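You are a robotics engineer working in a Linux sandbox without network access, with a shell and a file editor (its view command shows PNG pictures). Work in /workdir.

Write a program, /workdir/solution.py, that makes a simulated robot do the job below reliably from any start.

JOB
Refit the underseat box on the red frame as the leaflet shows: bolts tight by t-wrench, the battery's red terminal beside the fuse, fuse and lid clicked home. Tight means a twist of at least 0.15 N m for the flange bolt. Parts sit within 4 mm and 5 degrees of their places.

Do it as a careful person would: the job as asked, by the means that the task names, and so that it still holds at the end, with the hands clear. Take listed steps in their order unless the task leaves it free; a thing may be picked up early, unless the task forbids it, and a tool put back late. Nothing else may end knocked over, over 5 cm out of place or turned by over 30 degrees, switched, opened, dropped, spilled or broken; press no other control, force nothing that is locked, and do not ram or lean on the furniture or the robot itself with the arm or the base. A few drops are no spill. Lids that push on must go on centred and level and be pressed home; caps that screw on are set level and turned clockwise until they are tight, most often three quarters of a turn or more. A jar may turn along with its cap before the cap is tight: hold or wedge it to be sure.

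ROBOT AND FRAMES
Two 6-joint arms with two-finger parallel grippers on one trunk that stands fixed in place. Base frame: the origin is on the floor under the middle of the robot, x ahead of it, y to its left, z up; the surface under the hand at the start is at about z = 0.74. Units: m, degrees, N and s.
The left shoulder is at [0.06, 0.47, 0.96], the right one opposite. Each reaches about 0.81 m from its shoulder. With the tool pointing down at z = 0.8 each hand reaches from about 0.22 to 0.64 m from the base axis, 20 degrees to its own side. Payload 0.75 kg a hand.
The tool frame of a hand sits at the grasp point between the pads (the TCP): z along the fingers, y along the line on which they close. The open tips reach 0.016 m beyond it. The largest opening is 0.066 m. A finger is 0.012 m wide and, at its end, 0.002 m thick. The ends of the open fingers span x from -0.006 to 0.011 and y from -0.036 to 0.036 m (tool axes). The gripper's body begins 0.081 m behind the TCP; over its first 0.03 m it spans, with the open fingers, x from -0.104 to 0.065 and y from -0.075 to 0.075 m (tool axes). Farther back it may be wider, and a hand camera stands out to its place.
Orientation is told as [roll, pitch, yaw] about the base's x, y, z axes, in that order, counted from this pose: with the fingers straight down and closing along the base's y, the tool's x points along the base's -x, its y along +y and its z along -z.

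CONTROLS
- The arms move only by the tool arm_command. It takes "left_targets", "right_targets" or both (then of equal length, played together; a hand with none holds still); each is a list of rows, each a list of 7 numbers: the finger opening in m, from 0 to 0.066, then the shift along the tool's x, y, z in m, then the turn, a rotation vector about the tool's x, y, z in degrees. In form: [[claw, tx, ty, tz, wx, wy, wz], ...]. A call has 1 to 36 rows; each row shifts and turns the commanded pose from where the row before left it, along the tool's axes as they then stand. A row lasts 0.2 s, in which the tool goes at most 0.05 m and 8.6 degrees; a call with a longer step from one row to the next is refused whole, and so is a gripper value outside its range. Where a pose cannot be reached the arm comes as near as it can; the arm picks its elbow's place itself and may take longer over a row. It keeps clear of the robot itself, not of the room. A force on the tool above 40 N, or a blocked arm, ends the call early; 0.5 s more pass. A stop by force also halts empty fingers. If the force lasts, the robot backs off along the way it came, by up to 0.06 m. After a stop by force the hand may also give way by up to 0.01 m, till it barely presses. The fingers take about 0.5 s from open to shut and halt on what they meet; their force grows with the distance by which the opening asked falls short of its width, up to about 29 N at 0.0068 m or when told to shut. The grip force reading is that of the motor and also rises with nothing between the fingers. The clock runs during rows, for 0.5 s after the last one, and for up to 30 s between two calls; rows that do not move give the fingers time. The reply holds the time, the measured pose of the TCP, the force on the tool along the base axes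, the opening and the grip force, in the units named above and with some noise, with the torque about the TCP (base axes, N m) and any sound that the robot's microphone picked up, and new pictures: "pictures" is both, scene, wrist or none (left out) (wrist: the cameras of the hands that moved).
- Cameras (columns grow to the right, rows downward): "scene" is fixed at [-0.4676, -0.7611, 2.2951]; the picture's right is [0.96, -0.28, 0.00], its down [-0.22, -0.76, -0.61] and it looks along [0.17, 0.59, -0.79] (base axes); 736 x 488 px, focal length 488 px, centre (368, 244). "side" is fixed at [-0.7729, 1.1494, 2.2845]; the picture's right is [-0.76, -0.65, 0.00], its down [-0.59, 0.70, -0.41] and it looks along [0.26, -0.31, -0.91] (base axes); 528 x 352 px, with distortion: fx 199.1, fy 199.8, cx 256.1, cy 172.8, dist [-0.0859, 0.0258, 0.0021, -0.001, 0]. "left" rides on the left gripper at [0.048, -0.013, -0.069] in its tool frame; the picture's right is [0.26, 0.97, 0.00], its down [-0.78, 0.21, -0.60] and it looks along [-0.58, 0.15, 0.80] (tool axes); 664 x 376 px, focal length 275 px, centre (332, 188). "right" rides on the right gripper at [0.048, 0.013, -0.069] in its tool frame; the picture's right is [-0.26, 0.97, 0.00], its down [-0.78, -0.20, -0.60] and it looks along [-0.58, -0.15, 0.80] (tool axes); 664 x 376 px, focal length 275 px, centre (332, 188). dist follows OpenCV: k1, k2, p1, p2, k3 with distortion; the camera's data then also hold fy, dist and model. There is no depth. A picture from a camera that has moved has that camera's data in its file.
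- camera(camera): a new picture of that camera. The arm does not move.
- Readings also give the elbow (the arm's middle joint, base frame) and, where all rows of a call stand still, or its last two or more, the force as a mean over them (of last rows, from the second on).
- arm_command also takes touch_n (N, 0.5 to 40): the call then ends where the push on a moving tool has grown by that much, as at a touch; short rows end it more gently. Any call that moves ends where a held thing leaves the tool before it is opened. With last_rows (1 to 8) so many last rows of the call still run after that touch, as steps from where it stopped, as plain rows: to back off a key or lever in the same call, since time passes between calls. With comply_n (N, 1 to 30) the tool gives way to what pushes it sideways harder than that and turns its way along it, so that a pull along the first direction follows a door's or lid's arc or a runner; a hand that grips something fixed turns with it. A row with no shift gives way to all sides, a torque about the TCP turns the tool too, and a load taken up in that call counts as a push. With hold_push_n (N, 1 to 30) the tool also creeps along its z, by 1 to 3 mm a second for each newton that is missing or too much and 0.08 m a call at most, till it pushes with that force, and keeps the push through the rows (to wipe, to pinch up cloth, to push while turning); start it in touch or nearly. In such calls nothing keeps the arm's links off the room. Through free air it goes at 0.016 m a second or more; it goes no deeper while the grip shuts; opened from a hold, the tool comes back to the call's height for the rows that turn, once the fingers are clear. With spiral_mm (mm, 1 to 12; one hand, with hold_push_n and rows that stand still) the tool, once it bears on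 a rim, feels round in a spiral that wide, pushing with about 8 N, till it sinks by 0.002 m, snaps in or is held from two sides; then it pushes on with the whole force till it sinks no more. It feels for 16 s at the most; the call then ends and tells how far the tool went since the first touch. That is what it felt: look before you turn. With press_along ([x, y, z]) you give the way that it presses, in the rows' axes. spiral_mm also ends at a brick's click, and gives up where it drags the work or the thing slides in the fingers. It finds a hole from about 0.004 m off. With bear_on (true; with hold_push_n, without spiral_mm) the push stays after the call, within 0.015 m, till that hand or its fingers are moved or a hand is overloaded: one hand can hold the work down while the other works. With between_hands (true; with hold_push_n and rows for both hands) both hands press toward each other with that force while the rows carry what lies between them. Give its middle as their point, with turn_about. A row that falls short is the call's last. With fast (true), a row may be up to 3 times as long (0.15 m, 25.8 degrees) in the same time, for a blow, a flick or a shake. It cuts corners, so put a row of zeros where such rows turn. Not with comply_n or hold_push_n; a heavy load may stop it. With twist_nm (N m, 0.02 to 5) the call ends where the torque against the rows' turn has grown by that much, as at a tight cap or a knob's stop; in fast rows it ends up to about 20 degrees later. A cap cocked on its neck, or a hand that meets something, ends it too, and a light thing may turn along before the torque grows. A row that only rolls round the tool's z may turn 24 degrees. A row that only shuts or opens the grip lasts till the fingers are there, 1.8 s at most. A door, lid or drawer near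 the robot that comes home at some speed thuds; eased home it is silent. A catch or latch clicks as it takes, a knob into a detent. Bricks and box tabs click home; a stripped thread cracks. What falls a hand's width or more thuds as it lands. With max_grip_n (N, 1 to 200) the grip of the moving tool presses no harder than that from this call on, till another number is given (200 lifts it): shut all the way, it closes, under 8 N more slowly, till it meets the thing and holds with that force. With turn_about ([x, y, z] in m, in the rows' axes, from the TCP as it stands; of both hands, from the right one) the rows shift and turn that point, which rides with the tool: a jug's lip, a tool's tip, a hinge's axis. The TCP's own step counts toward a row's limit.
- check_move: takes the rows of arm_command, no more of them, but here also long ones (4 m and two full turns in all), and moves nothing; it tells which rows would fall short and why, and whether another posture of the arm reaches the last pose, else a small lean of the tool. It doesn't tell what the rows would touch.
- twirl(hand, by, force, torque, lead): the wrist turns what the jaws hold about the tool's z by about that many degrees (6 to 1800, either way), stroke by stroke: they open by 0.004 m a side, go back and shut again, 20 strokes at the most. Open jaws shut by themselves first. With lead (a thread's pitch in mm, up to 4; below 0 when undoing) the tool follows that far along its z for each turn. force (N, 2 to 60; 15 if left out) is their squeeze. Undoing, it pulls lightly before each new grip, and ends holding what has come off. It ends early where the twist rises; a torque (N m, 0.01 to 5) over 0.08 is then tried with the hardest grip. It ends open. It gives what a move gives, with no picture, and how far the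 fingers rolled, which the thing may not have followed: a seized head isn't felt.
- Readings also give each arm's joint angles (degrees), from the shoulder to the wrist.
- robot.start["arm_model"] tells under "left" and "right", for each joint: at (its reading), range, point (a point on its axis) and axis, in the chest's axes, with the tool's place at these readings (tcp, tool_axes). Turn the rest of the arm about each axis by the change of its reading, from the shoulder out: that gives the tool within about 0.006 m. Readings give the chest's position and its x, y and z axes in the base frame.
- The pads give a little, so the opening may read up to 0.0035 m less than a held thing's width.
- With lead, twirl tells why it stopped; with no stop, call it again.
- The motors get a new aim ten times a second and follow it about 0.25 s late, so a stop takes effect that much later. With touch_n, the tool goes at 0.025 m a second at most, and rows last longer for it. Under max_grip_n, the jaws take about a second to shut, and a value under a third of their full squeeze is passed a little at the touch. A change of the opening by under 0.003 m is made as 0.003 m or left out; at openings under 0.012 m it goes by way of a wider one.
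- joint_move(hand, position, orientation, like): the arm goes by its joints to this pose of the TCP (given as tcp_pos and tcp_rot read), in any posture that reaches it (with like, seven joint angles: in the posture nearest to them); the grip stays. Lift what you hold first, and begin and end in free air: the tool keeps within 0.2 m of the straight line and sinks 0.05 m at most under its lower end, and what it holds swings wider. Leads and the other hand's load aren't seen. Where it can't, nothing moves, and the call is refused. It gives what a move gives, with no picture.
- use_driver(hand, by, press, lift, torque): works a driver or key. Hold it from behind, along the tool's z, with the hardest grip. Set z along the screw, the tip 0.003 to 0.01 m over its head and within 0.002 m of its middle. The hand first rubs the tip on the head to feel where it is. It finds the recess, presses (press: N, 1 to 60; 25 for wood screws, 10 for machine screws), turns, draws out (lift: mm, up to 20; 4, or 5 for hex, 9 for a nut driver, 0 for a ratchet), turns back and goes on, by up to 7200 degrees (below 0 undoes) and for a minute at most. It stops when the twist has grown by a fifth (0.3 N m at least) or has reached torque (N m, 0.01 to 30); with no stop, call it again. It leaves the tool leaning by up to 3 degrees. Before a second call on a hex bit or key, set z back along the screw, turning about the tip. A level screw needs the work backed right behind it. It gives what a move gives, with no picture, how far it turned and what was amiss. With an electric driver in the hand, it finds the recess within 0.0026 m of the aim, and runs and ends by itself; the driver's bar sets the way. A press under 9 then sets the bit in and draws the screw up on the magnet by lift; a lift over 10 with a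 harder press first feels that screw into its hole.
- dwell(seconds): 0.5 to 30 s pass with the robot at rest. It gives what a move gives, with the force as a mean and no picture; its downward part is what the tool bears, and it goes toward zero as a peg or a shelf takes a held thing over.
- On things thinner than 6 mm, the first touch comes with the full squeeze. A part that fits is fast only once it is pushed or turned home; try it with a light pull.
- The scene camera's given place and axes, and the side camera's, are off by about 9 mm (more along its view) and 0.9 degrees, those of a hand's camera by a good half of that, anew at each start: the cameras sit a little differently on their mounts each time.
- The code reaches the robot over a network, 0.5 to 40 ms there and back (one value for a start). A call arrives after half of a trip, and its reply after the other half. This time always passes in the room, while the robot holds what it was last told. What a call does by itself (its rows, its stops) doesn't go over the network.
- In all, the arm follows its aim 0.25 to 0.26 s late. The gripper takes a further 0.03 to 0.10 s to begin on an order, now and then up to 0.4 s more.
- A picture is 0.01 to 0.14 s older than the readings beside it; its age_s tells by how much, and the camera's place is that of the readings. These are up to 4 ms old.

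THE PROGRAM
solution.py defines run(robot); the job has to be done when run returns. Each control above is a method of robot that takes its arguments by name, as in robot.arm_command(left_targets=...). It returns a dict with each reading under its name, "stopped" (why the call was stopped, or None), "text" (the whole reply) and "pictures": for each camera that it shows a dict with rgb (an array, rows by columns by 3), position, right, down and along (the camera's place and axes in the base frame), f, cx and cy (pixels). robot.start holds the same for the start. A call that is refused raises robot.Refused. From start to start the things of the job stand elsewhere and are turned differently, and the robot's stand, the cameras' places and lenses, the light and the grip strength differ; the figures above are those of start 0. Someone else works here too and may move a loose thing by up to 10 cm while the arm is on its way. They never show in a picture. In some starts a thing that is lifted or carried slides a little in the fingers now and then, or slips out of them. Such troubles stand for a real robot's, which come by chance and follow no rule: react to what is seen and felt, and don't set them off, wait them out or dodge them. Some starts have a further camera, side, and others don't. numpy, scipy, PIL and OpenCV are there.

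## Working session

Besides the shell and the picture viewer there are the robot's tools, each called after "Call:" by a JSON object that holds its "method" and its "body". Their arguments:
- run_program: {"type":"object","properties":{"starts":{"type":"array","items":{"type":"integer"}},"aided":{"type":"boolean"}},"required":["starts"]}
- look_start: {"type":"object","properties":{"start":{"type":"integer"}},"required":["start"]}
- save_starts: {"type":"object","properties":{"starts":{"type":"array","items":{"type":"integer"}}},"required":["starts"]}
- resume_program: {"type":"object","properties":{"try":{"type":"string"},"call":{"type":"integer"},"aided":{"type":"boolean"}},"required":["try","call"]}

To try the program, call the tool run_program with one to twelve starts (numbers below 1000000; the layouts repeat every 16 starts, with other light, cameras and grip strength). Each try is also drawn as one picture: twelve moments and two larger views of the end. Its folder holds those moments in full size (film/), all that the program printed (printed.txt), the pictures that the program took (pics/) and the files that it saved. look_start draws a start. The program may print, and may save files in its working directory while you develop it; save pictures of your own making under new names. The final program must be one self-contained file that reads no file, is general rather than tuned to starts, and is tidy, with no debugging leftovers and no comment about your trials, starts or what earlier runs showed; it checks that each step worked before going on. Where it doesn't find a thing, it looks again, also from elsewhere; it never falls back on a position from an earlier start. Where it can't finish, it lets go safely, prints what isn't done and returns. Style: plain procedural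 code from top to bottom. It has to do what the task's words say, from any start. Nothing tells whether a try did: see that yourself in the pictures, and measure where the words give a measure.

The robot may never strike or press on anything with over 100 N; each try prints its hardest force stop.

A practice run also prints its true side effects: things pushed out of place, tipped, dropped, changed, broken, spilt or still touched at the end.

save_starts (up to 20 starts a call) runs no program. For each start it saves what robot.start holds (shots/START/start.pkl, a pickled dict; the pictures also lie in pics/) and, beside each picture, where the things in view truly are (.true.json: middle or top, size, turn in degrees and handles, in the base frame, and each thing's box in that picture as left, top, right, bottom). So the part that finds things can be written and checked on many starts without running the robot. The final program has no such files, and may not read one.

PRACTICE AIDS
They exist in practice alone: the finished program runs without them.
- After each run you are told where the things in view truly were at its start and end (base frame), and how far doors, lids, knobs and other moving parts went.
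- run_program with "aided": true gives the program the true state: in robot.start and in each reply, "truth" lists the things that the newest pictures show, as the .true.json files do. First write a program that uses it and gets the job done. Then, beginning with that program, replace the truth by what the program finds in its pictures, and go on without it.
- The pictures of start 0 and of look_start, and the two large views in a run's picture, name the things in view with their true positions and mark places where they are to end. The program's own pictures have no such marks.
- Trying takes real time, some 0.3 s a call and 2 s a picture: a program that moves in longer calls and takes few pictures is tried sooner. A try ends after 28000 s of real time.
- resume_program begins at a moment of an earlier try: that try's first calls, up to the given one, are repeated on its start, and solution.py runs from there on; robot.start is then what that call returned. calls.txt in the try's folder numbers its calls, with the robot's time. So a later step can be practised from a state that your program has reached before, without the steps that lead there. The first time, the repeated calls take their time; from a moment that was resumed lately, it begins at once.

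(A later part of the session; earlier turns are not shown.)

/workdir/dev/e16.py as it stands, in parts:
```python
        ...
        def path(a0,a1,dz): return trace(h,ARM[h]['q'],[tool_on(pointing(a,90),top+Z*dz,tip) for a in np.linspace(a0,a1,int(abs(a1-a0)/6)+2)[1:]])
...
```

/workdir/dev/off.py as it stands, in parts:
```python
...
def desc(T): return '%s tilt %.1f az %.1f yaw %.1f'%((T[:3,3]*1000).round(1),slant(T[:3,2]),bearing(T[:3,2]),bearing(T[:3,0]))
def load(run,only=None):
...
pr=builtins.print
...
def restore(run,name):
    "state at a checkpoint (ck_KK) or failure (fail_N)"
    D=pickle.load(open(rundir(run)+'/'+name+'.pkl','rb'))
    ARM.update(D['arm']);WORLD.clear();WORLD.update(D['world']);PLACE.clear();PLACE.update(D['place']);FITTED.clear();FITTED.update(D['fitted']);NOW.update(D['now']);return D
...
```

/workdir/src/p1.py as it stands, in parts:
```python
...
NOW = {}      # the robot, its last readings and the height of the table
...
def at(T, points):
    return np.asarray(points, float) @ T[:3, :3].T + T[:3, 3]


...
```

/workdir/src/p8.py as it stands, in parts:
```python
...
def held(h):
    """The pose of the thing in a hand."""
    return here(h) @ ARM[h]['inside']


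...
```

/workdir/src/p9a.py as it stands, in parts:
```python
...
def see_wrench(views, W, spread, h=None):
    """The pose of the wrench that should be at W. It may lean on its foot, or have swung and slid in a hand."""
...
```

```bash
cd /workdir; for s in 21 5 9; do echo "=== $s"; awk '/== step 1 /,/== step 3/' runs/063_start$s/debug.txt | cut -c1-220 | head -60; done
```

```text
=== 21
== step 1 the box on the frame call 100 t 222.3 cpu 77 pics 46 12:00:20
   ring [0.4 1.2 0.2] 0.34
   ring [-0.1  0.2 -0.3] 0.31
   see box [ 511.8 -380.2  739.8] tilt 0.2 az -2.2 yaw -94.1 0.57 | TRUE off [-1.   0.8  2. ] yaw -94 tilt 0
   pre box right [ 405.9 -421.1  834.6] tilt 149.7 az 72.9 yaw 82.8 [ 0.  -0.4  0. ] 0.65 | TRUE off [-1.   0.6  2. ] yaw -94 tilt 0
   settle True 3 [0.1 0.2 0.3] [-0.1 -0.2  0.6]
   settle True 0 [ 0.6 -0.4  1.2] [-0.1 -0.1  0.1]
   hold box [ 13.7  -6.4 -10.5] tilt 9.1 az 154.7 yaw 0.4 0.4 0.003 tilt 9 | TRUE off [-1.5  0.7  4.2] yaw -93 tilt 10
   hold box [ 33.8 -15.5 -24.8] tilt 21.7 az 155.8 yaw 1.1 0.42 0.0049 tilt 17 | TRUE off [-2.5  1.   5. ] yaw -91 tilt 17
   settle True 2 [-0.4 -0.3 -2.4] [-0.4  0.2  0.1]
   box at 0.135 [  6.4  -0.8 129.8] tilt 3.4 az 168.4 yaw -0.5 strain 11.369158017660856
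   hold box [ 0.3  1.5 -1.9] tilt 0.8 az 158.9 yaw -0.8 0.44 0.0049 tilt 4 | TRUE off [-0.5  1.6  6. ] yaw -91 tilt 4
   settle True 4 [ 0.9 -0.2  2.2] [ 0.2 -0.1 -0.3]
   box at 0.122 [  0.    1.  124.2] tilt 0.2 az -26.8 yaw -0.3 strain 11.349995771968517
 ['traced', 'fit_box', 'lower_box', 'check_hold']
Trouble: the box is not well in the hand
   put down box [ 412.7 -315.9  740. ] tilt 0.0 az 0.0 yaw 160.0
   see box [597.6   4.7 831.3] tilt 0.5 az -114.7 yaw -89.2 0.17 | none
   found box [592.7   1.2 754.1] tilt 0.5 az 5.3 yaw -90.0 0.51
   see box [593.3   1.3 754.5] tilt 0.5 az 14.1 yaw -90.0 0.56 | TRUE off [-0.2  1.5  2.7] yaw -90 tilt 0
== step 2 lining up the box call 182 t 443.2 cpu 136 pics 74 12:03:51
   ring [-1.3  0.2 -0.2] 0.5
   ring [ 0.1 -0.3 -0.1] 0.51
   line up {np.float64(-1.0): array([ 1.3, -0.2,  0. ]), np.float64(1.0): array([-0.1,  0.3,  0. ])}
   box [592.8   1.1 753.8] tilt 0.5 az 6.3 yaw -90.1 0.51 | TRUE off [-0.7  1.1  2. ] yaw -90 tilt 0
   settle True 2 [-0.5  0.2 -0.5] [-0.2  0.1 -0. ]
   settle True 2 [-0.4  0.8 -0.3] [ 0.2  0.5 -0.3]
   settle False 5 [-0.5  0.1 -0.2] [ 0.  -0.2  0.2]
   ring [ 0.3  0.1 -0.2] 0.49
   ring [-0.  -0.1  0.2] 0.49
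   line up {np.float64(-1.0): array([-0.3, -0.1,  0. ]), np.float64(1.0): array([ 0. ,  0.1, -0. ])}
== step 3 starting bolt 1 call 233 t 549.6 cpu 138 pics 89 12:04:40
=== 5
== step 1 the box on the frame call 109 t 250.4 cpu 82 pics 50 12:00:48
   ring [0.5 0.7 0.7] 0.36
   ring [-0.1 -0.4 -0.1] 0.28
   see box [ 513.1 -380.6  738.5] tilt 0.3 az -44.6 yaw -94.0 0.51 | TRUE off [-0.7  0.2  0.7] yaw -94 tilt 0
   pre box right [ 407.2 -422.   833.3] tilt 149.6 az 73.1 yaw 82.8 [-0.7 -0.1 -0. ] 0.59 | TRUE off [-1.7  0.1  0.7] yaw -94 tilt 0
   settle True 2 [-0.5  0.1  0.3] [-0.7  0.1  0.5]
   settle True 2 [ 0.5 -0.8  0.3] [-0.5 -0.1  0.4]
   hold box [ 14.3  -7.5 -11.7] tilt 10.7 az 152.4 yaw 0.8 0.37 0.0035 tilt 10 | TRUE off [-0.7 -1.7  2.6] yaw -92 tilt 10
   hold box [ 19.9  -7.3 -15.7] tilt 11.9 az 152.3 yaw -1.8 0.41 0.0046 tilt 7 | TRUE off [ 0.5 -0.9  2.6] yaw -92 tilt 7
   settle True 1 [-1.  -0.8  2.1] [-0.1  0.1  0.1]
   box at 0.135 [  0.8  -1.1 137.1] tilt 0.1 az 126.7 yaw 0.1 strain 11.48972087810578
   hold box [-0.3 -0.1 -0.2] tilt 0.1 az 14.6 yaw -0.0 0.42 0.0046 tilt 0 | TRUE off [ 0.  -0.5  2.4] yaw -90 tilt 1
   settle True 1 [-0.6 -0.4  0.4] [-0.1 -0.1  0.1]
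   box at 0.122 [  0.4  -0.6 122.4] tilt 0.1 az -135.6 yaw 0.1 strain 11.536986313625041
   hold box [-0.3 -0.5 -0.1] tilt 0.3 az 118.9 yaw 0.1 0.45 0.0046 tilt 0 | TRUE off [0.4 0.1 3. ] yaw -90 tilt 1
   settle True 0 [-0.2  1.1  2.2] [0.1 0.  0.1]
   box at 0.075 [-1.1 -0.2 77.2] tilt 0.1 az 6.7 yaw 0.1 strain 11.692279935485882
   hold box [ 1.3  0.2 -1. ] tilt 0.5 az -179.3 yaw -0.3 0.43 0.0046 tilt 0 | TRUE off [-0.6  0.   1.3] yaw -90 tilt 1
   settle True 0 [ 0.8 -0.   1.4] [-0.1 -0.4 -0.1]
   box at 0.045 [ 0.1  1.1 46.4] tilt 0.4 az -101.4 yaw -0.1 strain 11.79368425223545
   box at 0.025 [ 8.8  0.4 21.7] tilt 5.9 az 176.3 yaw -0.9 [1.9, 1.1, -7.6]
   box at 0.006 [27.5  1.6  2.4] tilt 14.0 az 171.2 yaw -3.8 [-7.3, -6.7, -4.3]
   box [594.1   0.1 752.9] tilt 0.7 az 24.2 yaw -90.1 0.5 | TRUE off [-0.3  0.4  1.1] yaw -90 tilt 0
== step 2 lining up the box call 187 t 441.6 cpu 103 pics 77 12:02:58
   ring [ 0.6 -0.3 -0.4] 0.48
   ring [ 0.7 -0.1 -0.3] 0.51
   line up {np.float64(-1.0): array([-0.6,  0.3,  0. ]), np.float64(1.0): array([-0.7,  0.1,  0. ])}
== step 3 starting bolt 1 call 203 t 484.8 cpu 104 pics 83 12:03:13
=== 9
== step 1 the box on the frame call 100 t 229.7 cpu 80 pics 46 12:00:08
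   ring [ 0.6 -0.3  0.2] 0.37
   ring [ 0.  -0.7 -0.1] 0.32
   see box [ 578.7 -433.4  740. ] tilt 0.2 az -123.0 yaw -178.1 0.53 | TRUE off [-0.4 -0.6  2.2] yaw -178 tilt 0
   pre box right [ 558.3 -334.1  837.8] tilt 175.7 az -92.1 yaw -3.7 [-0.4 -1.1 -0.1] 0.59 | TRUE off [-0.9 -2.4  2.1] yaw -178 tilt 0
   settle True 3 [ 0.5 -0.2  0.9] [-0.1  0.  -0.1]
   settle True 0 [ 0.4 -0.  -0.3] [ 0.  -0.2 -0.1]
   slid [-0.01 -0.01  0.  ] [-1.1 -5.2  0.1] tilt 0.4 az -49.4 yaw -0.9 11.152213394246647
   hold box [  1.8 -12.2 -12.9] tilt 7.7 az 97.2 yaw 0.1 0.53 0.0041 tilt 8 | TRUE off [-0.3 -0.3  2.4] yaw -179 tilt 8
   hold box [0.1 0.3 0.6] tilt 0.5 az 24.5 yaw -0.7 0.45 0.0041 tilt 1 | TRUE off [-0.8 -0.2  3.1] yaw -91 tilt 1
   settle True 1 [ 0.5 -0.2  0.9] [-0.   0.2 -0.1]
   box at 0.135 [  0.2   0.3 135.9] tilt 0.2 az 91.3 yaw -0.1 strain 8.64210588354894
   hold box [ 0.1 -0.1 -0.4] tilt 0.0 az 14.0 yaw -0.0 0.41 0.0041 tilt 0 | TRUE off [-1.  -0.5  3.1] yaw -90 tilt 0
   settle True 0 [1.4 0.6 0.8] [ 0.1 -0.1 -0.4]
   box at 0.122 [ -0.7   1.5 122.8] tilt 0.1 az -31.5 yaw -0.4 strain 8.693736951739439
   hold box [ 0.3 -0.1  0.1] tilt 0.0 az -172.1 yaw 0.1 0.42 0.0041 tilt 0 | TRUE off [-2.4 -1.1  2.8] yaw -90 tilt 1
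   settle True 3 [0.6 0.5 1.3] [-0.2 -0.1  0.4]
   box at 0.075 [-0.3  0.7 76.3] tilt 0.2 az -138.7 yaw 0.4 strain 8.779119824191863
   hold box [23.8 -0.3 -7.2] tilt 13.8 az 179.6 yaw -0.9 0.45 0.0041 tilt 14 | TRUE off [-2.  -0.   1.3] yaw -90 tilt 14
   settle False 4 [ 3.6  7.8 18.2] [ 1.9 -1.4  0.3]
   box at 0.045 [-9.4  4.8 63.2] tilt 2.3 az -36.1 yaw 0.4 strain 8.148864270136974
   [167 arm_command] stopped in row 6 (right hand): the force on the tool passed its limit at 40 N (the readings are from after the stop); the commanded pose is now the measured one
 ['traced', 'fit_box', 'lower_box', 'line', 'follow', 'send']
Trouble: the right arm was stopped in row 6 (right hand): the force on the tool passed its limit at 40 N (the readings are from after the stop); the commanded pose is now the measured one
   put down box [ 473.2 -412.9  740. ] tilt 0.0 az 0.0 yaw 0.0
   see box [ 478.8 -412.2  740. ] tilt 0.1 az -176.9 yaw -1.5 0.57 | TRUE off [-2.3 -2.3  2.2] yaw -1 tilt 0
   pre box right [ 496.8 -513.3  835.8] tilt 159.6 az 160.6 yaw 174.5 [ 0.6  1.4 -0.1] 0.62 | TRUE off [-1.6 -0.5  2.1] yaw -1 tilt 0
   settle True 0 [ 0.3 -0.2  0.2] [-0.  -0.1  0.2]
   settle True 2 [ 0.  -0.2  0.2] [ 0.3 -0.  -0.1]
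   hold box [ -1.5 -12.6 -11. ] tilt 6.8 az 101.2 yaw 1.8 0.42 0.0041 tilt 7 | TRUE off [-3.3 -2.3  4. ] yaw 0 tilt 7
   hold box [ 1.9  0.6 -0.5] tilt 0.6 az 66.5 yaw -0.7 0.44 0.0041 tilt 1 | TRUE off [-2.6 -0.6  2.9] yaw -91 tilt 1
   settle True 0 [ 1.5 -0.8  0.4] [ 0.2  0.  -0.3]
   box at 0.135 [  0.7   1.5 135.4] tilt 0.2 az 1.8 yaw -0.3 strain 7.56381173986764
   hold box [-0.2  0.2 -0. ] tilt 0.3 az 127.0 yaw 0.1 0.46 0.0041 tilt 0 | TRUE off [-1.1 -0.2  3. ] yaw -90 tilt 0
   settle True 1 [-0.2  0.   0.4] [-0.1 -0.   0.2]
   box at 0.122 [  0.   -0.2 122.4] tilt 0.1 az -169.9 yaw 0.2 strain 7.556614294492902
   hold box [0.1 0.  0.8] tilt 0.1 az 19.2 yaw 0.1 0.46 0.0041 tilt 0 | TRUE off [-1.3 -0.1  4.1] yaw -90 tilt 0
   settle True 0 [1.4 0.1 2.2] [-0.1 -0.2  0.1]
   box at 0.075 [-0.1  1.6 77.2] tilt 0.2 az -111.6 yaw 0.1 strain 7.746725902055918
   hold box [-0.4 -0.1 -0.6] tilt 0.2 az 83.6 yaw 0.4 0.45 0.0041 tilt 0 | TRUE off [-0.9 -0.2  2.7] yaw -90 tilt 1
   settle True 0 [ 0.6 -0.3  0.3] [ 0.2  0.  -0. ]
   box at 0.045 [ 0.   0.6 45.3] tilt 0.2 az 7.5 yaw -0.0 strain 7.856541955132906
   box at 0.025 [-0.6  0.4 26. ] tilt 0.2 az -89.9 yaw -0.2 [-0.9, -0.2, -6.2]
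   box at 0.006 [-1.   3.1  9.5] tilt 0.5 az -51.9 yaw -0.3 [-1.0, -3.3, -6.3]
   box [ 393.8 -100.1  753.1] tilt 0.3 az 25.5 yaw -90.2 0.54 | TRUE off [-1.9 -0.   1.3] yaw -90 tilt 0
== step 2 lining up the box call 236 t 549.0 cpu 116 pics 89 12:04:12
   ring [ 2.5  0.5 -0.1] 0.5
   ring [ 0.7 -0.  -0.2] 0.53
   line up {np.float64(-1.0): array([-2.5, -0.5,  0. ]), np.float64(1.0): array([-0.7,  0. ,  0. ])}
   box [ 394.2 -100.8  754.3] tilt 0.3 az 39.3 yaw -90.2 0.46 | TRUE off [-1.6 -0.7  2.5] yaw -90 tilt 0
   settle True 4 [-0.1  0.6  0.1] [-0.   0.1  0.1]
   settle True 0 [0.1 0.4 0.6] [0.1 0.  0.2]
   settle False 5 [ 0.6 -0.5  0. ] [-0.5  0.3  0.2]
   ring [ 0.5 -0.1 -0.2] 0.49
   ring [ 0.6 -0.9 -0.4] 0.51
   line up {np.float64(-1.0): array([-0.5,  0.1,  0. ]), np.float64(1.0): array([-0.6,  0.9,  0. ])}
== step 3 starting bolt 1 call 288 t 646.8 cpu 118 pics 104 12:04:57
```

```bash
cd /workdir; grep -n -B14 -A12 "Trouble" runs/063_start14/debug.txt | cut -c1-200; echo ======; grep -n -B16 -A8 "Trouble" runs/063_start24/debug.txt | cut -c1-200
```

```text
226-   settle True 0 [-0.  -0.3  1.1] [0.1 0.2 0. ]
227-   wrench [549.3  31.2 940.4] tilt 0.3 az 163.1 yaw -165.2 0.37 | TRUE off [ 0.9 -0.7 -0.6] yaw 15 tilt 1
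228-   watch [-1.2 -0.8 -1.3] 0.26 [np.float64(0.197)]
229-   wrench [548.4  33.6 899.8] tilt 1.3 az -116.1 yaw -160.4 0.45 | TRUE off [ 1.5 -0.2 -0.3] yaw 20 tilt 0
230-   settle False 6 [ 0.  -0.7  0.8] [ 0.7  0.  -0. ]
231-   enter 0 0 0 [-0.9  1.9  5.7] tilt 0.6 az -79.9 yaw 0.3 | TRUE off [ 0.9 -0.9 -0.5] yaw 20 tilt 1
232-   wrench [546.4  29.5 880.1] tilt 0.3 az 66.7 yaw -160.8 0.43 | TRUE off [ 1.6 -1.2  1.1] yaw 19 tilt 1
233-   settle True 5 [ 0.   0.2 -0.6] [0.2 0.3 0.1]
234-   enter -0.6 0 0 [-0.9 -0.6  0.4] tilt 0.2 az -58.5 yaw 0.1 | TRUE off [ 1.3 -1.1  1.2] yaw 20 tilt 0
235-   wrench [545.1  31.3 864.3] tilt 0.8 az 21.4 yaw -159.4 0.55 | TRUE off [ 1.1 -0.3 -0.7] yaw 20 tilt 0
236-   settle False 3 [ 0.8 -0.1 -2.2] [0.  0.4 0.1]
237-   [796 arm_command] stopped in row 7 (left hand): the torque grew by the amount asked; the commanded pose is now the measured one
238-   pulled False 15 55 0.0091 [0.0, -0.02, -0.06]
239- ['traced', 'tighten', 'pull_bar', 'see_bar', 'swing']
240:Trouble: the left hand cannot swing the wrench
241-   wrench [545.9  31.1 864.5] tilt 0.1 az 11.6 yaw -167.6 0.38 | TRUE off [ 1.1 -0.9 -0.5] yaw 12 tilt 0
242-   wrench [545.9  31.1 864.5] tilt 0.2 az -18.4 yaw -167.6 0.57 | TRUE off [ 1.1 -0.9 -0.5] yaw 12 tilt 0
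243-   settle True 0 [-0.3 -0.4  1.1] [ 0.  -0.1 -0. ]
244-   sweep -105.1124270004569 20.887572999543103
245-   wrench [544.8  31.1 946.8] tilt 1.1 az 141.2 yaw -167.8 0.4 | TRUE off [ 0.5 -0.9 -0.2] yaw 12 tilt 2
246-   watch [-0.6 -1.4 -1.4] 0.18 [np.float64(0.193)]
247-   wrench [548.5  30.  902.8] tilt 1.0 az 132.4 yaw -154.2 0.45 | TRUE off [ 1.5 -0.9  1.8] yaw 25 tilt 1
248-   settle True 2 [ 0.2 -0.1  0.8] [-0.1  0.2 -0.1]
249-   enter 0 0 0 [-1.4  0.8  6.3] tilt 0.7 az -55.1 yaw 0.1 | TRUE off [ 1.5 -1.8  2.1] yaw 25 tilt 0
250-   wrench [544.9  31.1 879.7] tilt 0.6 az -57.9 yaw -154.5 0.44 | TRUE off [ 1.4 -1.7  1.7] yaw 25 tilt 1
251-   settle True 6 [ 0.  -0.1  0.2] [-0.3  0.3 -0.4]
252-   enter -0.6 0 0 [-1.3  0.1  6.4] tilt 0.7 az -47.5 yaw 0.2 | TRUE off [ 2.1 -1.3  2.2] yaw 25 tilt 1
======
236-   stroke 16 96 114 0.0065
237-   wrench [497.3 181.7 873.9] tilt 1.7 az -72.4 yaw 137.1 0.39 | TRUE off [ 3.  -2.6  7.9] yaw 137 tilt 0
238-   stroke 17 84 114 0.006
239-   wrench [497.  182.5 871.1] tilt 0.9 az -59.6 yaw 141.3 0.36 | TRUE off [2.6 0.4 6.1] yaw 143 tilt 1
240-   settle True 2 [ 0.7 -0.1 -0.9] [ 0.3  0.4 -0. ]
241-   [822 arm_command] stopped in row 8 (left hand): the torque grew by the amount asked; the commanded pose is now the measured one
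242-   pulled False 36 55 0.009 [0.17, 0.08, 0.52]
243-   wrench [496.5 182.9 866.8] tilt 0.5 az -7.9 yaw 110.2 0.5 | TRUE off [2.2 0.8 0.8] yaw 111 tilt 0
244-   tight? 1 31
245-   settle True 0 [ 0.4 -0.4  1.2] [-0.3 -0.3  0.1]
246-== step 9 tightening bolt 3 call 834 t 1843.2 cpu 247 pics 240 12:18:12
247-   wrench [368.8 -22.2 893.8] tilt 9.3 az 115.0 yaw 71.6 0.18 | none
248-   wrench [370.7  -6.  896.2] tilt 4.1 az 166.5 yaw 69.3 0.24 | none
249-   wrench [370.4  -4.4 895.6] tilt 3.9 az 155.8 yaw 69.3 0.14 | none
250-   wrench [370.4  -4.4 895.6] tilt 3.9 az 155.8 yaw 69.3 0.14 | none
251- ['traced', 'tighten', 'get_wrench', 'pass_wrench', 'reach_wrench', 'see_wrench']
252:Trouble: the wrench is not seen
253-   wrench [352.3  15.8 937.3] tilt 7.4 az -66.0 yaw 69.3 0.25 | TRUE off [ 16.5 -19.8 -13.4] yaw 71 tilt 23
254-   wrench [343.   37.8 945. ] tilt 14.5 az -66.1 yaw 71.6 0.34 | TRUE off [11.3 -7.  -7.6] yaw 71 tilt 23
255-   wrench [341.7  39.5 943.6] tilt 14.5 az -66.7 yaw 71.6 0.22 | TRUE off [  9.8  -5.4 -10. ] yaw 71 tilt 23
256-   wrench [341.7  39.5 943.6] tilt 14.5 az -66.7 yaw 71.6 0.22 | TRUE off [  9.8  -5.4 -10. ] yaw 71 tilt 23
257-   settle True 4 [-0.2  0.1  0.1] [-0.1 -0.  -0.1]
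258-   sweep -25.35016601363693 115.64983398636306
259-   wrench [ 369.2 -177.6  950.9] tilt 3.0 az -143.3 yaw 52.2 0.44 | TRUE off [ 2.8 -0.2 -0.2] yaw 53 tilt 3
260-   wrench [ 369.2 -177.6  950.9] tilt 3.0 az -143.3 yaw 52.2 0.44 | TRUE off [ 2.8 -0.2 -0.2] yaw 53 tilt 3
--
442-   [1432 arm_command] heard: snap
443-   press 8 [396.4  69.5 814.7] tilt 0.6 az 16.9 yaw -90.1 [-3.4, 4.7, 19.5] [-0.11, -0.22, -0.02]
444-== step 14 the lid call 1435 t 3083.6 cpu 334 pics 386 12:30:11
445-   box [446.5   0.4 754.5] tilt 0.5 az 13.1 yaw -90.2 0.43 | TRUE off [1.9 0.5 2.6] yaw -90 tilt 0
446-   see lid [548.  447.5 741.1] tilt 0.3 az -100.6 yaw 146.1 0.46 | TRUE off [3.1 0.4 1.1] yaw 146 tilt 0
447-   pre lid left [532.1 461.4 764.1] tilt 179.7 az 79.4 yaw -123.9 [-0.3  0.1 -0.2] 0.41 | TRUE off [2.8 0.6 0.8] yaw 146 tilt 0
448-   settle True 1 [-0.4 -0.3  0.7] [ 0.1  0.1 -0.3]
449-   settle True 0 [ 0.5  0.1 -0.7] [ 0.1 -0.2 -0.1]
450-   hold lid [ 0.6  1.7 -0.8] tilt 0.7 az -28.8 yaw 0.0 0.47 0.0109 tilt 1 | TRUE off [ 1.7 -0.3 -0.3] yaw 146 tilt 0
451-   hold lid [ 0.   0.2 -3. ] tilt 0.3 az 137.7 yaw -0.0 0.43 0.0109 tilt 1 | TRUE off [ 3.3 -0.8 -0.1] yaw -90 tilt 1
452-   settle True 4 [ 0.3  0.2 -0.7] [-0.   0.1 -0.2]
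453-   press 4 [448.8 107.  854.9] tilt 0.3 az 41.4 yaw -90.2 [-3.7, 3.7, 11.7] [0.13, -0.29, 0.04]
454-   [1464 arm_command] heard: snap
455-   press 8 [448.7 106.7 854.1] tilt 0.4 az 52.3 yaw -90.2 [4.5, -6.3, 21.6] [0.24, 0.24, 0.02]
456-   [1465 arm_command] stopped in row 2 (left hand): the force on the tool passed its limit at 40 N (the readings are from after the stop); the commanded pose is now the measured one
457- ['traced', 'fit_lid', 'let_go', 'follow', 'send']
458:Trouble: the left arm was stopped in row 2 (left hand): the force on the tool passed its limit at 40 N (the readings are from after the stop); the commanded pose is now the measured one
459-== step -1 end call 1469 t 3151.3 cpu 341 pics 394 12:30:49
460-Done.
461-RESULT t 3153.3 cpu 341 calls 1471 pics 394 troubles ['the wrench is not seen', 'the left arm was stopped in row 2 (left hand): the force on the tool p']
```

```bash
cd /workdir; grep -n -B10 -A10 "Trouble: the fingers" runs/063_start21/debug.txt | cut -c1-200; echo ======; grep -n -B12 -A30 "Trouble: the lid" runs/063_start21/debug.txt | cut -c1-200; echo; grep -h -A8 "== step 14" runs/06[123]*/debug.txt | grep -c "hold lid"; for f in runs/06[123]*/debug.txt; do awk '/== step 14/,/RESULT/' $f | grep -E "press|snap" | tail -2 | cut -c1-120; done
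```

```text
375-   enter 0 0 0 [-0.2  0.6 41.8] tilt 0.0 az -58.0 yaw -0.1 | TRUE off [ 1.1  1.3 -0.1] yaw 104 tilt 0
376-   in stand [-0.7  0.7  2.2] tilt 0.1 az 23.5 yaw -0.2 | TRUE off [0.9 1.  0.4] yaw 104 tilt 1
377-   wrench [495.5 490.5 755.3] tilt 2.3 az -10.0 yaw 102.4 0.55 | TRUE off [4.8 0.9 7.2] yaw 104 tilt 0
378-== step 12 the battery call 1223 t 2676.7 cpu 301 pics 336 12:26:19
379-   box [593.7   1.3 753.9] tilt 0.5 az 1.9 yaw -90.3 0.5 | TRUE off [-0.8  1.3  2.1] yaw -90 tilt 0
380-   see battery [719.7 259.  739.9] tilt 0.1 az -175.1 yaw -122.9 0.53 | TRUE off [ 0.6  1.  -3.7] yaw -123 tilt 0
381-   see lid [652.2 386.  740.3] tilt 0.3 az 148.4 yaw -92.8 0.48 | TRUE off [1.1 1.1 0.3] yaw -93 tilt 0
382-   pre battery left [714.5 262.3 820.6] tilt 137.9 az -32.8 yaw 147.0 [ 0.1 -0.   0.4] 0.47 | TRUE off [ 1.   0.9 -3.4] yaw -123 tilt 0
383-   settle False 4 [ 1.2 -0.7  3. ] [ 0.5 -0.3 -0.3]
384- ['traced', 'fit_battery', 'fetch', 'take', 'pinch']
385:Trouble: the fingers have landed on something
386-   box [593.5   0.9 753.6] tilt 0.4 az -6.6 yaw -90.4 0.53 | TRUE off [-1.1  0.9  1.8] yaw -90 tilt 0
387-   see battery [719.7 259.7 739.8] tilt 0.3 az -85.2 yaw -122.3 0.5 | TRUE off [ 0.7  1.5 -3.8] yaw -123 tilt 0
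388-   see lid [652.  385.7 740. ] tilt 0.3 az 137.8 yaw -92.8 0.5 | TRUE off [1.  0.8 0. ] yaw -93 tilt 0
389-   pre battery left [712.  264.2 818.1] tilt 145.2 az -32.0 yaw -32.5 [0.5 0.1 0.3] 0.47 | TRUE off [ 1.1  1.6 -3.5] yaw -123 tilt 0
390-   settle True 3 [ 0.3 -0.2  0.5] [-0.2 -0.1 -0.2]
391-   settle False 2 [1.  1.7 1.1] [0.3 0.1 0.4]
392-   slid [-0.09  0.02  0.  ] [-0.1 -4.   0.2] tilt 0.3 az -33.0 yaw -0.8 11.270140374540382
393-   hold battery [0.2 1.6 0.6] tilt 1.0 az -94.5 yaw 0.4 0.5 0.0388 tilt 1 | TRUE off [ 0.2  0.2 -3.2] yaw -123 tilt 0
394-   hold battery [-2.7 -0.1 -8.5] tilt 1.8 az -0.6 yaw -0.3 0.55 0.0388 tilt 4 | TRUE off [-0.2  1.8 -3.1] yaw -91 tilt 3
395-   settle True 4 [ 0.5 -0.2 -0. ] [0.1 0.  0. ]
======
560-   see lid [384.4 -13.1 740.1] tilt 0.0 az 33.5 yaw 159.4 0.51 | TRUE off [-0.5  0.9  0.1] yaw 160 tilt 0
561-   pre lid left [367.9   2.8 759.3] tilt 145.0 az -110.7 yaw -110.6 [-0.4  0.1 -0.1] 0.49 | TRUE off [-1.  1. -0.] yaw 160 tilt 0
562-   settle False 4 [ 0.6 -0.8  0.3] [-0.4 -0.5  0.1]
563-   settle True 0 [-0.6  0.5 -0.2] [0.2 0.2 0. ]
564-   hold lid [ 0.1  0.2 -0.1] tilt 1.0 az -29.2 yaw 0.2 0.51 0.011 tilt 1 | TRUE off [-1.2  1.8 -0.6] yaw 159 tilt 1
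565-   hold lid [-0.3  3.5 -2.1] tilt 2.3 az -89.7 yaw 0.1 0.54 0.011 tilt 2 | TRUE off [-0.3  0.5 -1.2] yaw -90 tilt 1
566-   settle False 8 [ 0.3 -0.1  1.2] [0.  0.1 0.1]
567-   press 4 [598.2 107.  858. ] tilt 0.1 az -100.6 yaw -90.5 [1.6, -2.1, 14.3] [-0.04, -0.11, -0.06]
568-   press 8 [598.4 106.8 857.8] tilt 0.1 az 161.5 yaw -90.5 [-7.0, 6.1, 19.3] [-0.04, -0.37, -0.06]
569-   press 12 [598.1 106.6 857.3] tilt 0.2 az -174.7 yaw -90.4 [4.0, -5.2, 26.8] [0.27, 0.15, 0.09]
570-   press 16 [598.5 106.9 857.4] tilt 0.2 az -169.4 yaw -90.4 [-5.5, 3.8, 32.3] [0.11, -0.15, 0.05]
571- ['traced', 'fit_lid', 'press_home']
572:Trouble: the lid does not click home
573-   put down lid [383.5 -11.9 740. ] tilt 0.0 az 0.0 yaw 160.0
574-   box [594.1   0.7 753.8] tilt 0.6 az -2.4 yaw -90.1 0.48 | TRUE off [-0.3  0.7  2. ] yaw -90 tilt 0
575-   see lid [386.1 -14.9 740.4] tilt 0.1 az -24.9 yaw 159.9 0.52 | TRUE off [-0.8  1.   0.4] yaw 160 tilt 0
576-   pre lid left [369.9   1.7 758.5] tilt 138.0 az -110.1 yaw -110.0 [-0.7  0.   0. ] 0.45 | TRUE off [-1.4  1.1  0.4] yaw 160 tilt 0
577-   settle True 1 [ 0.2 -0.3  0.7] [-0.2  0.2  0.2]
578-   settle True 0 [0.5 0.2 0.2] [-0.1 -0.2  0. ]
579-   hold lid [-0.1  0.7 -1.8] tilt 1.7 az 13.1 yaw -0.1 0.5 0.011 tilt 2 | TRUE off [-1.9  1.1  0.1] yaw 160 tilt 1
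580-   hold lid [ 0.1 -0.3 -3.1] tilt 0.6 az -171.9 yaw -0.1 0.54 0.011 tilt 1 | TRUE off [ 0.3  0.3 -1. ] yaw -90 tilt 1
581-   settle True 4 [-0.1  0.3 -0. ] [ 0.3 -0.1  0.1]
582-   press 4 [595.6 108.  854.5] tilt 0.5 az -57.2 yaw -90.4 [-1.8, -0.3, 11.4] [0.3, 0.02, 0.11]
583-   [1895 arm_command] heard: snap
584-   press 8 [595.9 108.  853.2] tilt 0.5 az -57.3 yaw -90.4 [-0.9, 0.5, 17.6] [0.33, -0.03, 0.12]
585-== step -1 end call 1897 t 4334.9 cpu 608 pics 481 12:41:15
586-Done.
587-RESULT t 4343.3 cpu 608 calls 1900 pics 481 troubles ['the box is not well in the hand', 'the fingers have landed on something', 'the fuse could not be brought into a good grip', 'the fuse could n

24
   [1507 arm_command] heard: snap
   press 4 [496.1  57.3 854.6] tilt 0.3 az -37.2 yaw -90.3 [-8.6, 9.7, 10.1] [-0.18, -0.53, -0.08]
   [1361 arm_command] heard: snap
   press 4 [545.5 156.5 853.3] tilt 0.2 az 16.2 yaw -90.3 [11.2, -8.2, 12.7] [0.37, 0.15, 0.08]
   [1450 arm_command] heard: snap
   press 4 [496.3  57.8 853.7] tilt 0.4 az -9.0 yaw -90.0 [4.4, -5.1, 14.0] [0.06, 0.16, 0.12]
   [1647 arm_command] heard: snap
   press 8 [496.1 158.5 852.8] tilt 0.0 az 60.4 yaw -90.0 [0.2, 1.1, 16.0] [0.31, 0.02, -0.06]
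   [1452 arm_command] heard: snap
   press 4 [497.6  55.8 854.2] tilt 0.1 az 100.9 yaw -90.6 [-3.2, 6.8, 7.1] [-0.46, -0.09, -0.22]
   [1465 arm_command] heard: snap
   press 8 [547.3   7.8 852.6] tilt 0.5 az -91.0 yaw -90.1 [-1.5, 3.2, 17.8] [-0.02, 0.16, 0.09]
   [1433 arm_command] heard: snap
   press 8 [544.6  57.1 853.6] tilt 0.3 az 140.6 yaw -90.0 [7.6, -7.3, 19.8] [0.22, 0.16, 0.06]
   [1567 arm_command] heard: snap
   press 4 [546.7 108.2 854. ] tilt 0.5 az -37.1 yaw -89.8 [-9.4, 8.8, 10.0] [-0.19, -0.43, -0.18]
   [1476 arm_command] heard: snap
   press 8 [446.9 108.3 853.7] tilt 0.4 az 122.8 yaw -90.2 [2.2, -2.2, 17.3] [0.21, -0.18, 0.02]
   [1739 arm_command] heard: snap
   press 4 [497.  156.6 852.9] tilt 0.3 az 57.3 yaw -89.8 [5.7, -4.7, 13.1] [-0.11, -0.02, 0.01]
   [1487 arm_command] heard: snap
   press 4 [495.6 -44.4 853.3] tilt 0.1 az -137.3 yaw -89.8 [-2.1, -2.3, 13.7] [0.05, 0.23, 0.09]
   [1895 arm_command] heard: snap
   press 8 [595.9 108.  853.2] tilt 0.5 az -57.3 yaw -90.4 [-0.9, 0.5, 17.6] [0.33, -0.03, 0.12]
   [1408 arm_command] heard: snap
   press 8 [547.3 107.4 852.8] tilt 0.3 az -40.2 yaw -90.5 [-6.9, 7.3, 15.9] [-0.12, -0.5, -0.22]
   [1340 arm_command] heard: snap
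   press 8 [497.8  57.4 853.7] tilt 0.3 az 10.4 yaw -90.2 [1.1, -1.7, 20.2] [0.12, 0.2, 0.02]
   [1464 arm_command] heard: snap
   press 8 [448.7 106.7 854.1] tilt 0.4 az 52.3 yaw -90.2 [4.5, -6.3, 21.6] [0.24, 0.24, 0.02]
   [1551 arm_command] heard: snap
   press 4 [595.6 107.8 853. ] tilt 0.7 az -22.3 yaw -90.0 [-2.2, 2.2, 12.0] [-0.34, -0.1, -0.18]
```

```bash
cd /workdir; grep -h -E "pulled|tight\?" runs/06[0123]*/debug.txt | paste - - | sed 's/  */ /g' | awk '{print}' | sort -k3,3n | cut -c1-100 | awk 'NR<=32 || NR%6==0'; grep -h -c pulled runs/06[0123]*/debug.txt | paste -s; ls runs/063_start14; grep -v "^  *$" runs/063_start14/printed.txt | head
```

```text
 tight? 1 0	 pulled False 12 55 0.0091 [0.05, -0.05, 0.09]
 tight? 2 5	 pulled False 18 55 0.0088 [0.08, -0.11, -0.09]
 pulled False 8 55 0.009 [-0.08, -0.06, 0.2]	 tight? 2 16
 pulled False 8 55 0.009 [0.02, -0.13, 0.26]	 tight? 2 14
 pulled False 8 55 0.009 [0.17, 0.09, 0.37]	 tight? 2 15
 pulled False 8 55 0.0091 [0.02, 0.21, 0.34]	 tight? 2 15
 pulled False 9 55 0.009 [-0.19, 0.25, 0.46]	 tight? 2 14
 pulled False 9 55 0.0091 [-0.07, 0.22, 0.21]	 tight? 2 20
 pulled False 9 55 0.0091 [0.09, -0.23, 0.19]	 tight? 2 13
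 pulled False 9 55 0.0091 [0.15, -0.22, 0.16]	 tight? 2 13
 pulled False 10 55 0.009 [-0.1, -0.06, 0.44]	 tight? 2 12
 pulled False 10 55 0.009 [-0.15, 0.17, 0.07]	 tight? 2 12
 pulled False 10 55 0.0091 [0.02, -0.12, 0.18]	 tight? 2 10
 pulled False 11 55 0.009 [-0.1, -0.03, 0.26]	 tight? 2 14
 pulled False 11 55 0.0091 [-0.02, -0.2, 0.25]	 tight? 1 5
 pulled False 12 55 0.009 [0.04, 0.0, 0.22]	 tight? 2 22
 pulled False 12 55 0.009 [0.13, -0.06, 0.2]	 tight? 2 25
 pulled False 12 55 0.009 [0.17, 0.14, 0.46]	 tight? 2 24
 pulled False 12 55 0.0091 [-0.08, 0.12, 0.02]	 tight? 2 24
 pulled False 12 55 0.0095 [-0.04, -0.03, 0.31]	 tight? 2 16
 tight? 1 12	 pulled False 8 55 0.0088 [0.07, 0.07, 0.44]
 pulled False 13 55 0.0081 [0.13, 0.19, 0.34]	 tight? 1 8
 pulled False 13 55 0.0088 [-0.03, 0.06, 0.22]	 tight? 1 12
 pulled False 13 55 0.009 [-0.13, -0.06, 0.25]	 tight? 1 7
 pulled False 13 55 0.0091 [0.2, -0.09, 0.26]	 tight? 2 25
 pulled False 13 55 0.0091 [0.2, -0.15, 0.08]	 tight? 1 9
 pulled False 14 55 0.0087 [-0.1, 0.14, 0.35]	 tight? 1 11
 pulled False 14 55 0.0087 [0.13, 0.14, 0.21]	 tight? 1 12
 pulled False 14 55 0.0094 [-0.01, -0.01, 0.22]	 tight? 1 7
 tight? 1 14	 pulled False 9 55 0.0089 [0.23, 0.16, 0.4]
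 pulled False 15 55 0.0088 [-0.03, 0.08, 0.3]	 tight? 1 13
 pulled False 15 55 0.0088 [-0.11, 0.18, 0.45]	 tight? 1 10
 pulled False 16 55 0.009 [-0.14, 0.25, 0.33]	 tight? 1 11
 pulled False 18 55 0.009 [0.14, 0.13, 0.35]	 tight? 2 31
 tight? 1 21	 pulled False 25 55 0.009 [0.03, 0.17, 0.22]
 pulled False 23 55 0.0088 [0.01, 0.04, -0.08]	 tight? 1 19
 pulled False 24 55 0.009 [0.03, 0.03, 0.04]	 tight? 1 20
 tight? 2 25	 pulled False 36 55 0.0092 [0.17, -0.03, 0.28]
 pulled False 26 55 0.009 [0.08, 0.16, -0.07]	 tight? 1 22
 tight? 1 26	 pulled False 21 55 0.0088 [0.0, 0.06, 0.08]
 pulled False 27 55 0.009 [0.06, 0.07, -0.05]	 tight? 1 23
 pulled False 28 55 0.0092 [0.02, 0.17, 0.41]	 tight? 1 22
 tight? 1 29	 pulled False 37 55 0.0091 [0.09, 0.19, 0.5]
 tight? 1 31	 pulled True 55 55 0.0087 [-0.06, 0.15, 0.24]
 pulled False 35 55 0.0091 [-0.01, 0.08, 0.56]	 tight? 1 29
 pulled False 37 55 0.009 [-0.06, 0.01, 0.15]	 tight? 1 33
 pulled False 40 55 0.0092 [0.03, 0.13, 0.03]	 tight? 1 34
 pulled False 48 55 0.0091 [0.0, 0.02, 0.46]	 tight? 1 40
 pulled True 55 55 0.0086 [-0.3, -0.01, -0.11]	 tight? 0 110
 pulled True 55 55 0.0087 [-0.11, -0.08, 0.11]	 tight? 0 109
 tight? 0 109	 pulled False 22 55 0.0089 [-0.11, 0.12, 0.34]
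4	8	0	8	4	5	0	4	6	6	5	7	7	7	0	0	0	5	0	4	0	6	8	4	5	8	4	5	6	7	4	7
calls.txt
ck_00.pkl
ck_01.pkl
ck_02.pkl
ck_03.pkl
ck_04.pkl
ck_05.pkl
ck_06.pkl
ck_07.pkl
ck_08.pkl
ck_09.pkl
ck_10.pkl
ck_11.pkl
ck_12.pkl
ck_13.pkl
ck_14.pkl
debug.txt
fail_802.pkl
film
film.png
log.pkl
pics
printed.txt
solution.py
Done.
RESULT t 3073.1 cpu 285 calls 1492 pics 399 troubles ['the left hand cannot swing the wrench']
```

```bash
cd /workdir; sed -n 246,275p runs/063_start24/debug.txt | cut -c1-160; cat tmp/j8.py; cat dev/sh.py
```

```text
== step 9 tightening bolt 3 call 834 t 1843.2 cpu 247 pics 240 12:18:12
   wrench [368.8 -22.2 893.8] tilt 9.3 az 115.0 yaw 71.6 0.18 | none
   wrench [370.7  -6.  896.2] tilt 4.1 az 166.5 yaw 69.3 0.24 | none
   wrench [370.4  -4.4 895.6] tilt 3.9 az 155.8 yaw 69.3 0.14 | none
   wrench [370.4  -4.4 895.6] tilt 3.9 az 155.8 yaw 69.3 0.14 | none
 ['traced', 'tighten', 'get_wrench', 'pass_wrench', 'reach_wrench', 'see_wrench']
Trouble: the wrench is not seen
   wrench [352.3  15.8 937.3] tilt 7.4 az -66.0 yaw 69.3 0.25 | TRUE off [ 16.5 -19.8 -13.4] yaw 71 tilt 23
   wrench [343.   37.8 945. ] tilt 14.5 az -66.1 yaw 71.6 0.34 | TRUE off [11.3 -7.  -7.6] yaw 71 tilt 23
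   wrench [341.7  39.5 943.6] tilt 14.5 az -66.7 yaw 71.6 0.22 | TRUE off [  9.8  -5.4 -10. ] yaw 71 tilt 23
   wrench [341.7  39.5 943.6] tilt 14.5 az -66.7 yaw 71.6 0.22 | TRUE off [  9.8  -5.4 -10. ] yaw 71 tilt 23
   settle True 4 [-0.2  0.1  0.1] [-0.1 -0.  -0.1]
   sweep -25.35016601363693 115.64983398636306
   wrench [ 369.2 -177.6  950.9] tilt 3.0 az -143.3 yaw 52.2 0.44 | TRUE off [ 2.8 -0.2 -0.2] yaw 53 tilt 3
   wrench [ 369.2 -177.6  950.9] tilt 3.0 az -143.3 yaw 52.2 0.44 | TRUE off [ 2.8 -0.2 -0.2] yaw 53 tilt 3
   watch [-0.4 -0.5 -0. ] 0.23 [np.float64(0.197)]
   wrench [ 359.4 -181.8  901. ] tilt 0.5 az -106.8 yaw 75.8 0.5 | TRUE off [ 1.2 -2.4 -1. ] yaw 77 tilt 0
   settle True 4 [-0.1 -0.3 -0.1] [-0.3  0.4 -0. ]
   enter 0 0 0 [ 4.6 -2.2  6.4] tilt 1.2 az 167.8 yaw -0.2 | TRUE off [ 2.1 -0.8 -1.3] yaw 74 tilt 1
   wrench [ 361.5 -182.6  884.7] tilt 0.8 az -117.2 yaw 75.6 0.47 | TRUE off [ 1.  -2.6 -0.3] yaw 73 tilt 2
   settle True 1 [ 0.1 -0.1 -0.3] [-0.3 -0.3 -0.1]
   enter -0.6 0 0 [ 0.7 -0.4  1.7] tilt 0.4 az -163.3 yaw -0.2 | TRUE off [ 1.2 -2.2 -0. ] yaw 73 tilt 2
   wrench [ 362.4 -182.8  874.2] tilt 0.9 az 78.8 yaw 72.5 0.57 | TRUE off [2.6 0.4 3.2] yaw 73 tilt 0
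   wrench [ 361.5 -182.3  869.1] tilt 0.3 az 175.9 yaw 140.1 0.56 | TRUE off [ 1.1 -0.3 -1.9] yaw -40 tilt 0
   stroke 0 112 114 0.0065
   wrench [ 359.5 -182.   872.9] tilt 1.8 az -19.1 yaw -150.2 0.6 | TRUE off [ 2.  -0.9  2.8] yaw -151 tilt 0
   stroke 1 110 114 0.0065
   wrench [ 360.1 -182.3  873.2] tilt 1.7 az -21.8 yaw -84.6 0.57 | TRUE off [ 2.4 -1.2  3.2] yaw 97 tilt 0
   stroke 2 114 114 0.0065
   wrench [ 361.4 -182.5  870.1] tilt 0.2 az -66.9 yaw -16.8 0.58 | TRUE off [ 1.6 -0.7  0.1] yaw -17 tilt 0
import sys;sys.path.insert(0,'/workdir/dev')
from off import *
V,L=load(sys.argv[1],lambda v:False);last=None
for v in V:
    for t in v.get('truth') or []:
        if t['name']==sys.argv[2]:
            k=(tuple(np.round(t['centre'],3)),round(t['yaw']),round(t['tilt']))
            if k!=last: pr(v['call'],v['hand'],v['t'],k)
            last=k
    if any(t['name']==sys.argv[2] for t in v.get('truth') or []): lastcall=v['call']
from off import *
V,L=load(sys.argv[1])
sel=sys.argv[2] if len(sys.argv)>2 else ':'
if ':' in sel: V=eval('V[%s]'%sel)
elif '-' in sel: a,b=map(int,sel.split('-'));V=[v for v in V if a<=v['call']<=b]
else: V=[v for c in sel.split(',') for v in V if v['call']==int(c)]
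cols=int(sys.argv[3]) if len(sys.argv)>3 else 3
sc=float(sys.argv[4]) if len(sys.argv)>4 else 0.75
crop=eval(sys.argv[5]) if len(sys.argv)>5 else (0,664,0,376)
sheet([gam(v['rgb'][crop[2]:crop[3],crop[0]:crop[1]]) for v in V],cols,sc,['%d %s'%(v['call'],v['hand'][0]) for v in V])
```

```bash
cd /workdir; export OMP_NUM_THREADS=1; python tmp/j8.py 063_start24 'short t-wrench' | awk '$1>820 && $1<880'; cd dev; python sh.py 063_start24 828-875 4 0.6
```

```text
828 left 1832.8 ((np.float64(0.495), np.float64(0.182), np.float64(0.948)), 111, 0)
837 right 1849.3 ((np.float64(0.343), np.float64(0.023), np.float64(0.991)), 71, 22)
839 right 1853.7 ((np.float64(0.343), np.float64(0.023), np.float64(0.992)), 71, 21)
844 right 1873.5 ((np.float64(0.344), np.float64(0.022), np.float64(0.992)), 72, 21)
849 right 1886.0 ((np.float64(0.34), np.float64(0.026), np.float64(1.032)), 71, 23)
855 right 1907.4 ((np.float64(0.34), np.float64(0.026), np.float64(1.033)), 71, 23)
867 left 1931.4 ((np.float64(0.363), np.float64(-0.18), np.float64(1.033)), 53, 3)
874 left 1954.3 ((np.float64(0.358), np.float64(-0.18), np.float64(0.984)), 77, 0)
```

View /workdir/tmp/a.png

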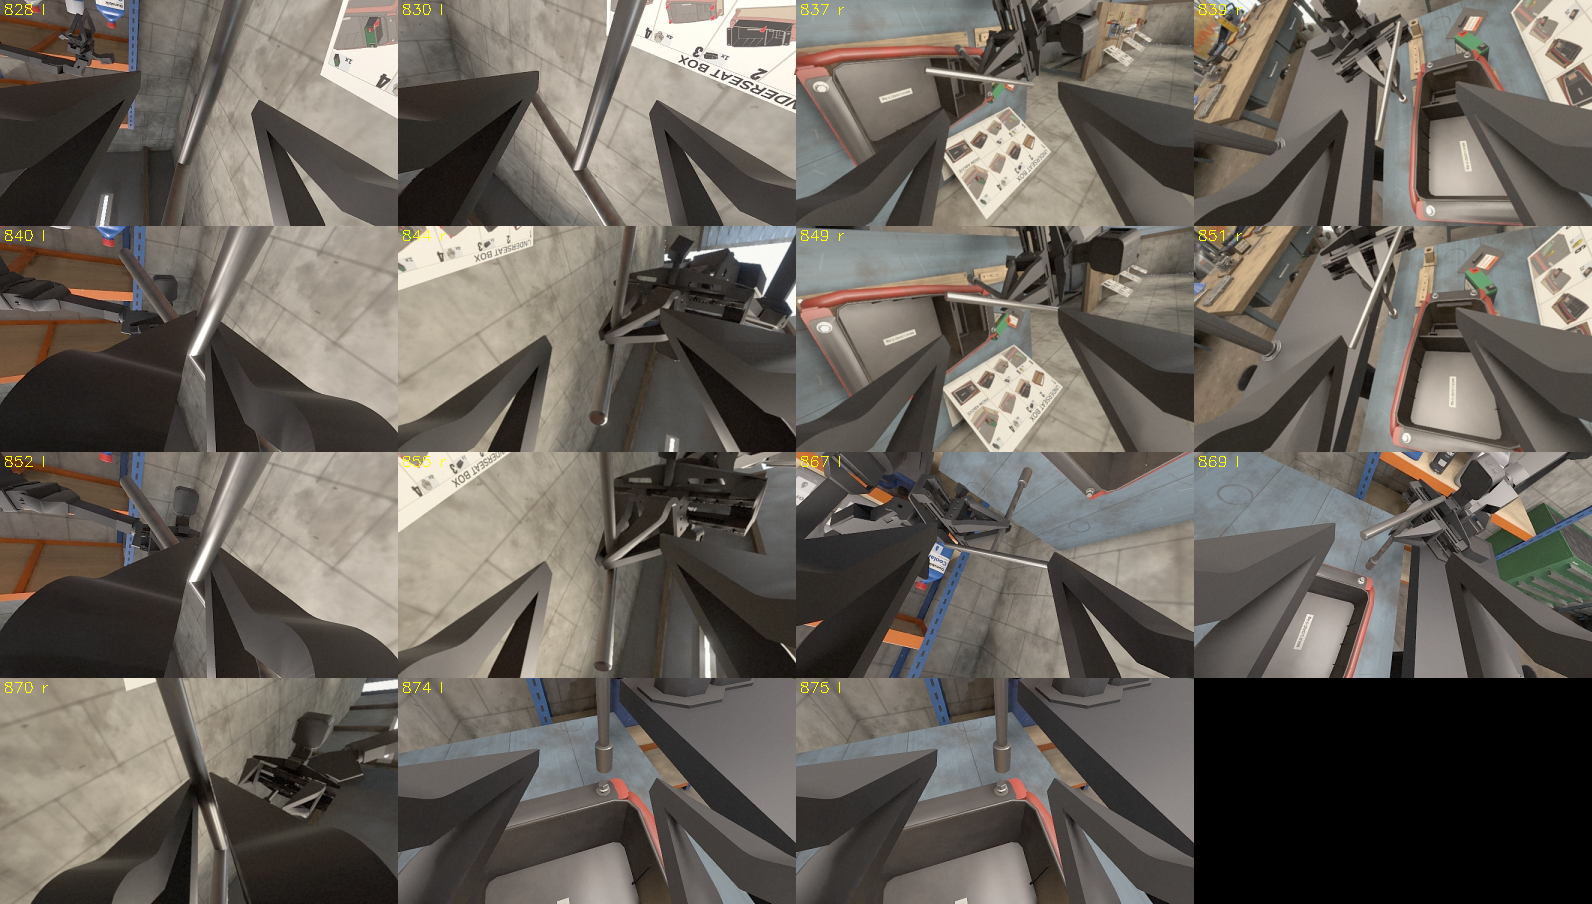

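```bash
cd /workdir; export OMP_NUM_THREADS=1; ls runs/063_start24/fail*; cat > tmp/m2.py <<'E'
import sys;sys.path.insert(0,'/workdir/dev')
from off import *
V,L=load('063_start24',lambda v:830<v['call']<872)
restore('063_start24','ck_09')
NOW['is']=lambda n,P:'centre %s'%(at(P,[0,0,0.082])*1000).round(1)
byc={v['call']:v for v in V}
for calls in ((840,837,839),(852,849,851)):
    NOW['read']=L[calls[0]-1][2] if 'left_tcp_pos' in L[calls[0]-1][2] else L[calls[0]-2][2]
    views=[byc[c] for c in calls]
    pr([ (t['centre'],t['yaw'],t['tilt']) for t in views[1]['truth'] if 'short' in t['name']])
    t=time.time();W=see_wrench(views,held('left'),[1.5,1.5,2,1.5,1.5,4],'left');pr(desc(held('left')),time.time()-t)
E
python tmp/m2.py; cat tmp/k7.py | head -30
```

```text
runs/063_start24/fail_1466.pkl
runs/063_start24/fail_844.pkl
[([0.343, 0.023, 0.991], 71.0, 22)]
import glob,re,numpy as np
rows=[]
for f in sorted(glob.glob('/workdir/runs/06[0-9]*/debug.txt')):
    L=[l for l in open(f) if 'settle' not in l]
    for i,l in enumerate(L):
        if l.startswith('   enter') :
            j=i-1
            if L[j].startswith('   wrench'):
                m=re.search(r' (\S+) \| TRUE off \[(.*?)\]',L[j])
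                if m: rows.append((f.split('/')[3],i,float(m[1]),*map(float,m[2].split()),L[j-1].strip()[:40] if 'watch' in L[j-1] else ''))
z=np.array([r[5] for r in rows]);print(len(z),np.percentile(z,[0,1,5,25,50,75,95,99,100]))
for r in rows:
    if abs(r[5])>2.6: print(r)Traceback (most recent call last):
  File "/workdir/tmp/m2.py", line 11, in <module>
    t=time.time();W=see_wrench(views,held('left'),[1.5,1.5,2,1.5,1.5,4],'left');pr(desc(held('left')),time.time()-t)
                                     ~~~~^^^^^^^^
  File "/workdir/src/p8.py", line 43, in held
    return here(h) @ ARM[h]['inside']
           ~~~~^^^
  File "/workdir/src/p1.py", line 203, in here
    return tool_at(h, joints(h))
                      ~~~~~~^^^
  File "/workdir/src/p1.py", line 183, in joints
    q = np.delete(NOW['read'][h + '_joint angles'], 2) * JOINT_SIGN[h]
                  ~~~~~~~~~~~^^^^^^^^^^^^^^^^^^^^^
KeyError: 'left_joint angles'
```

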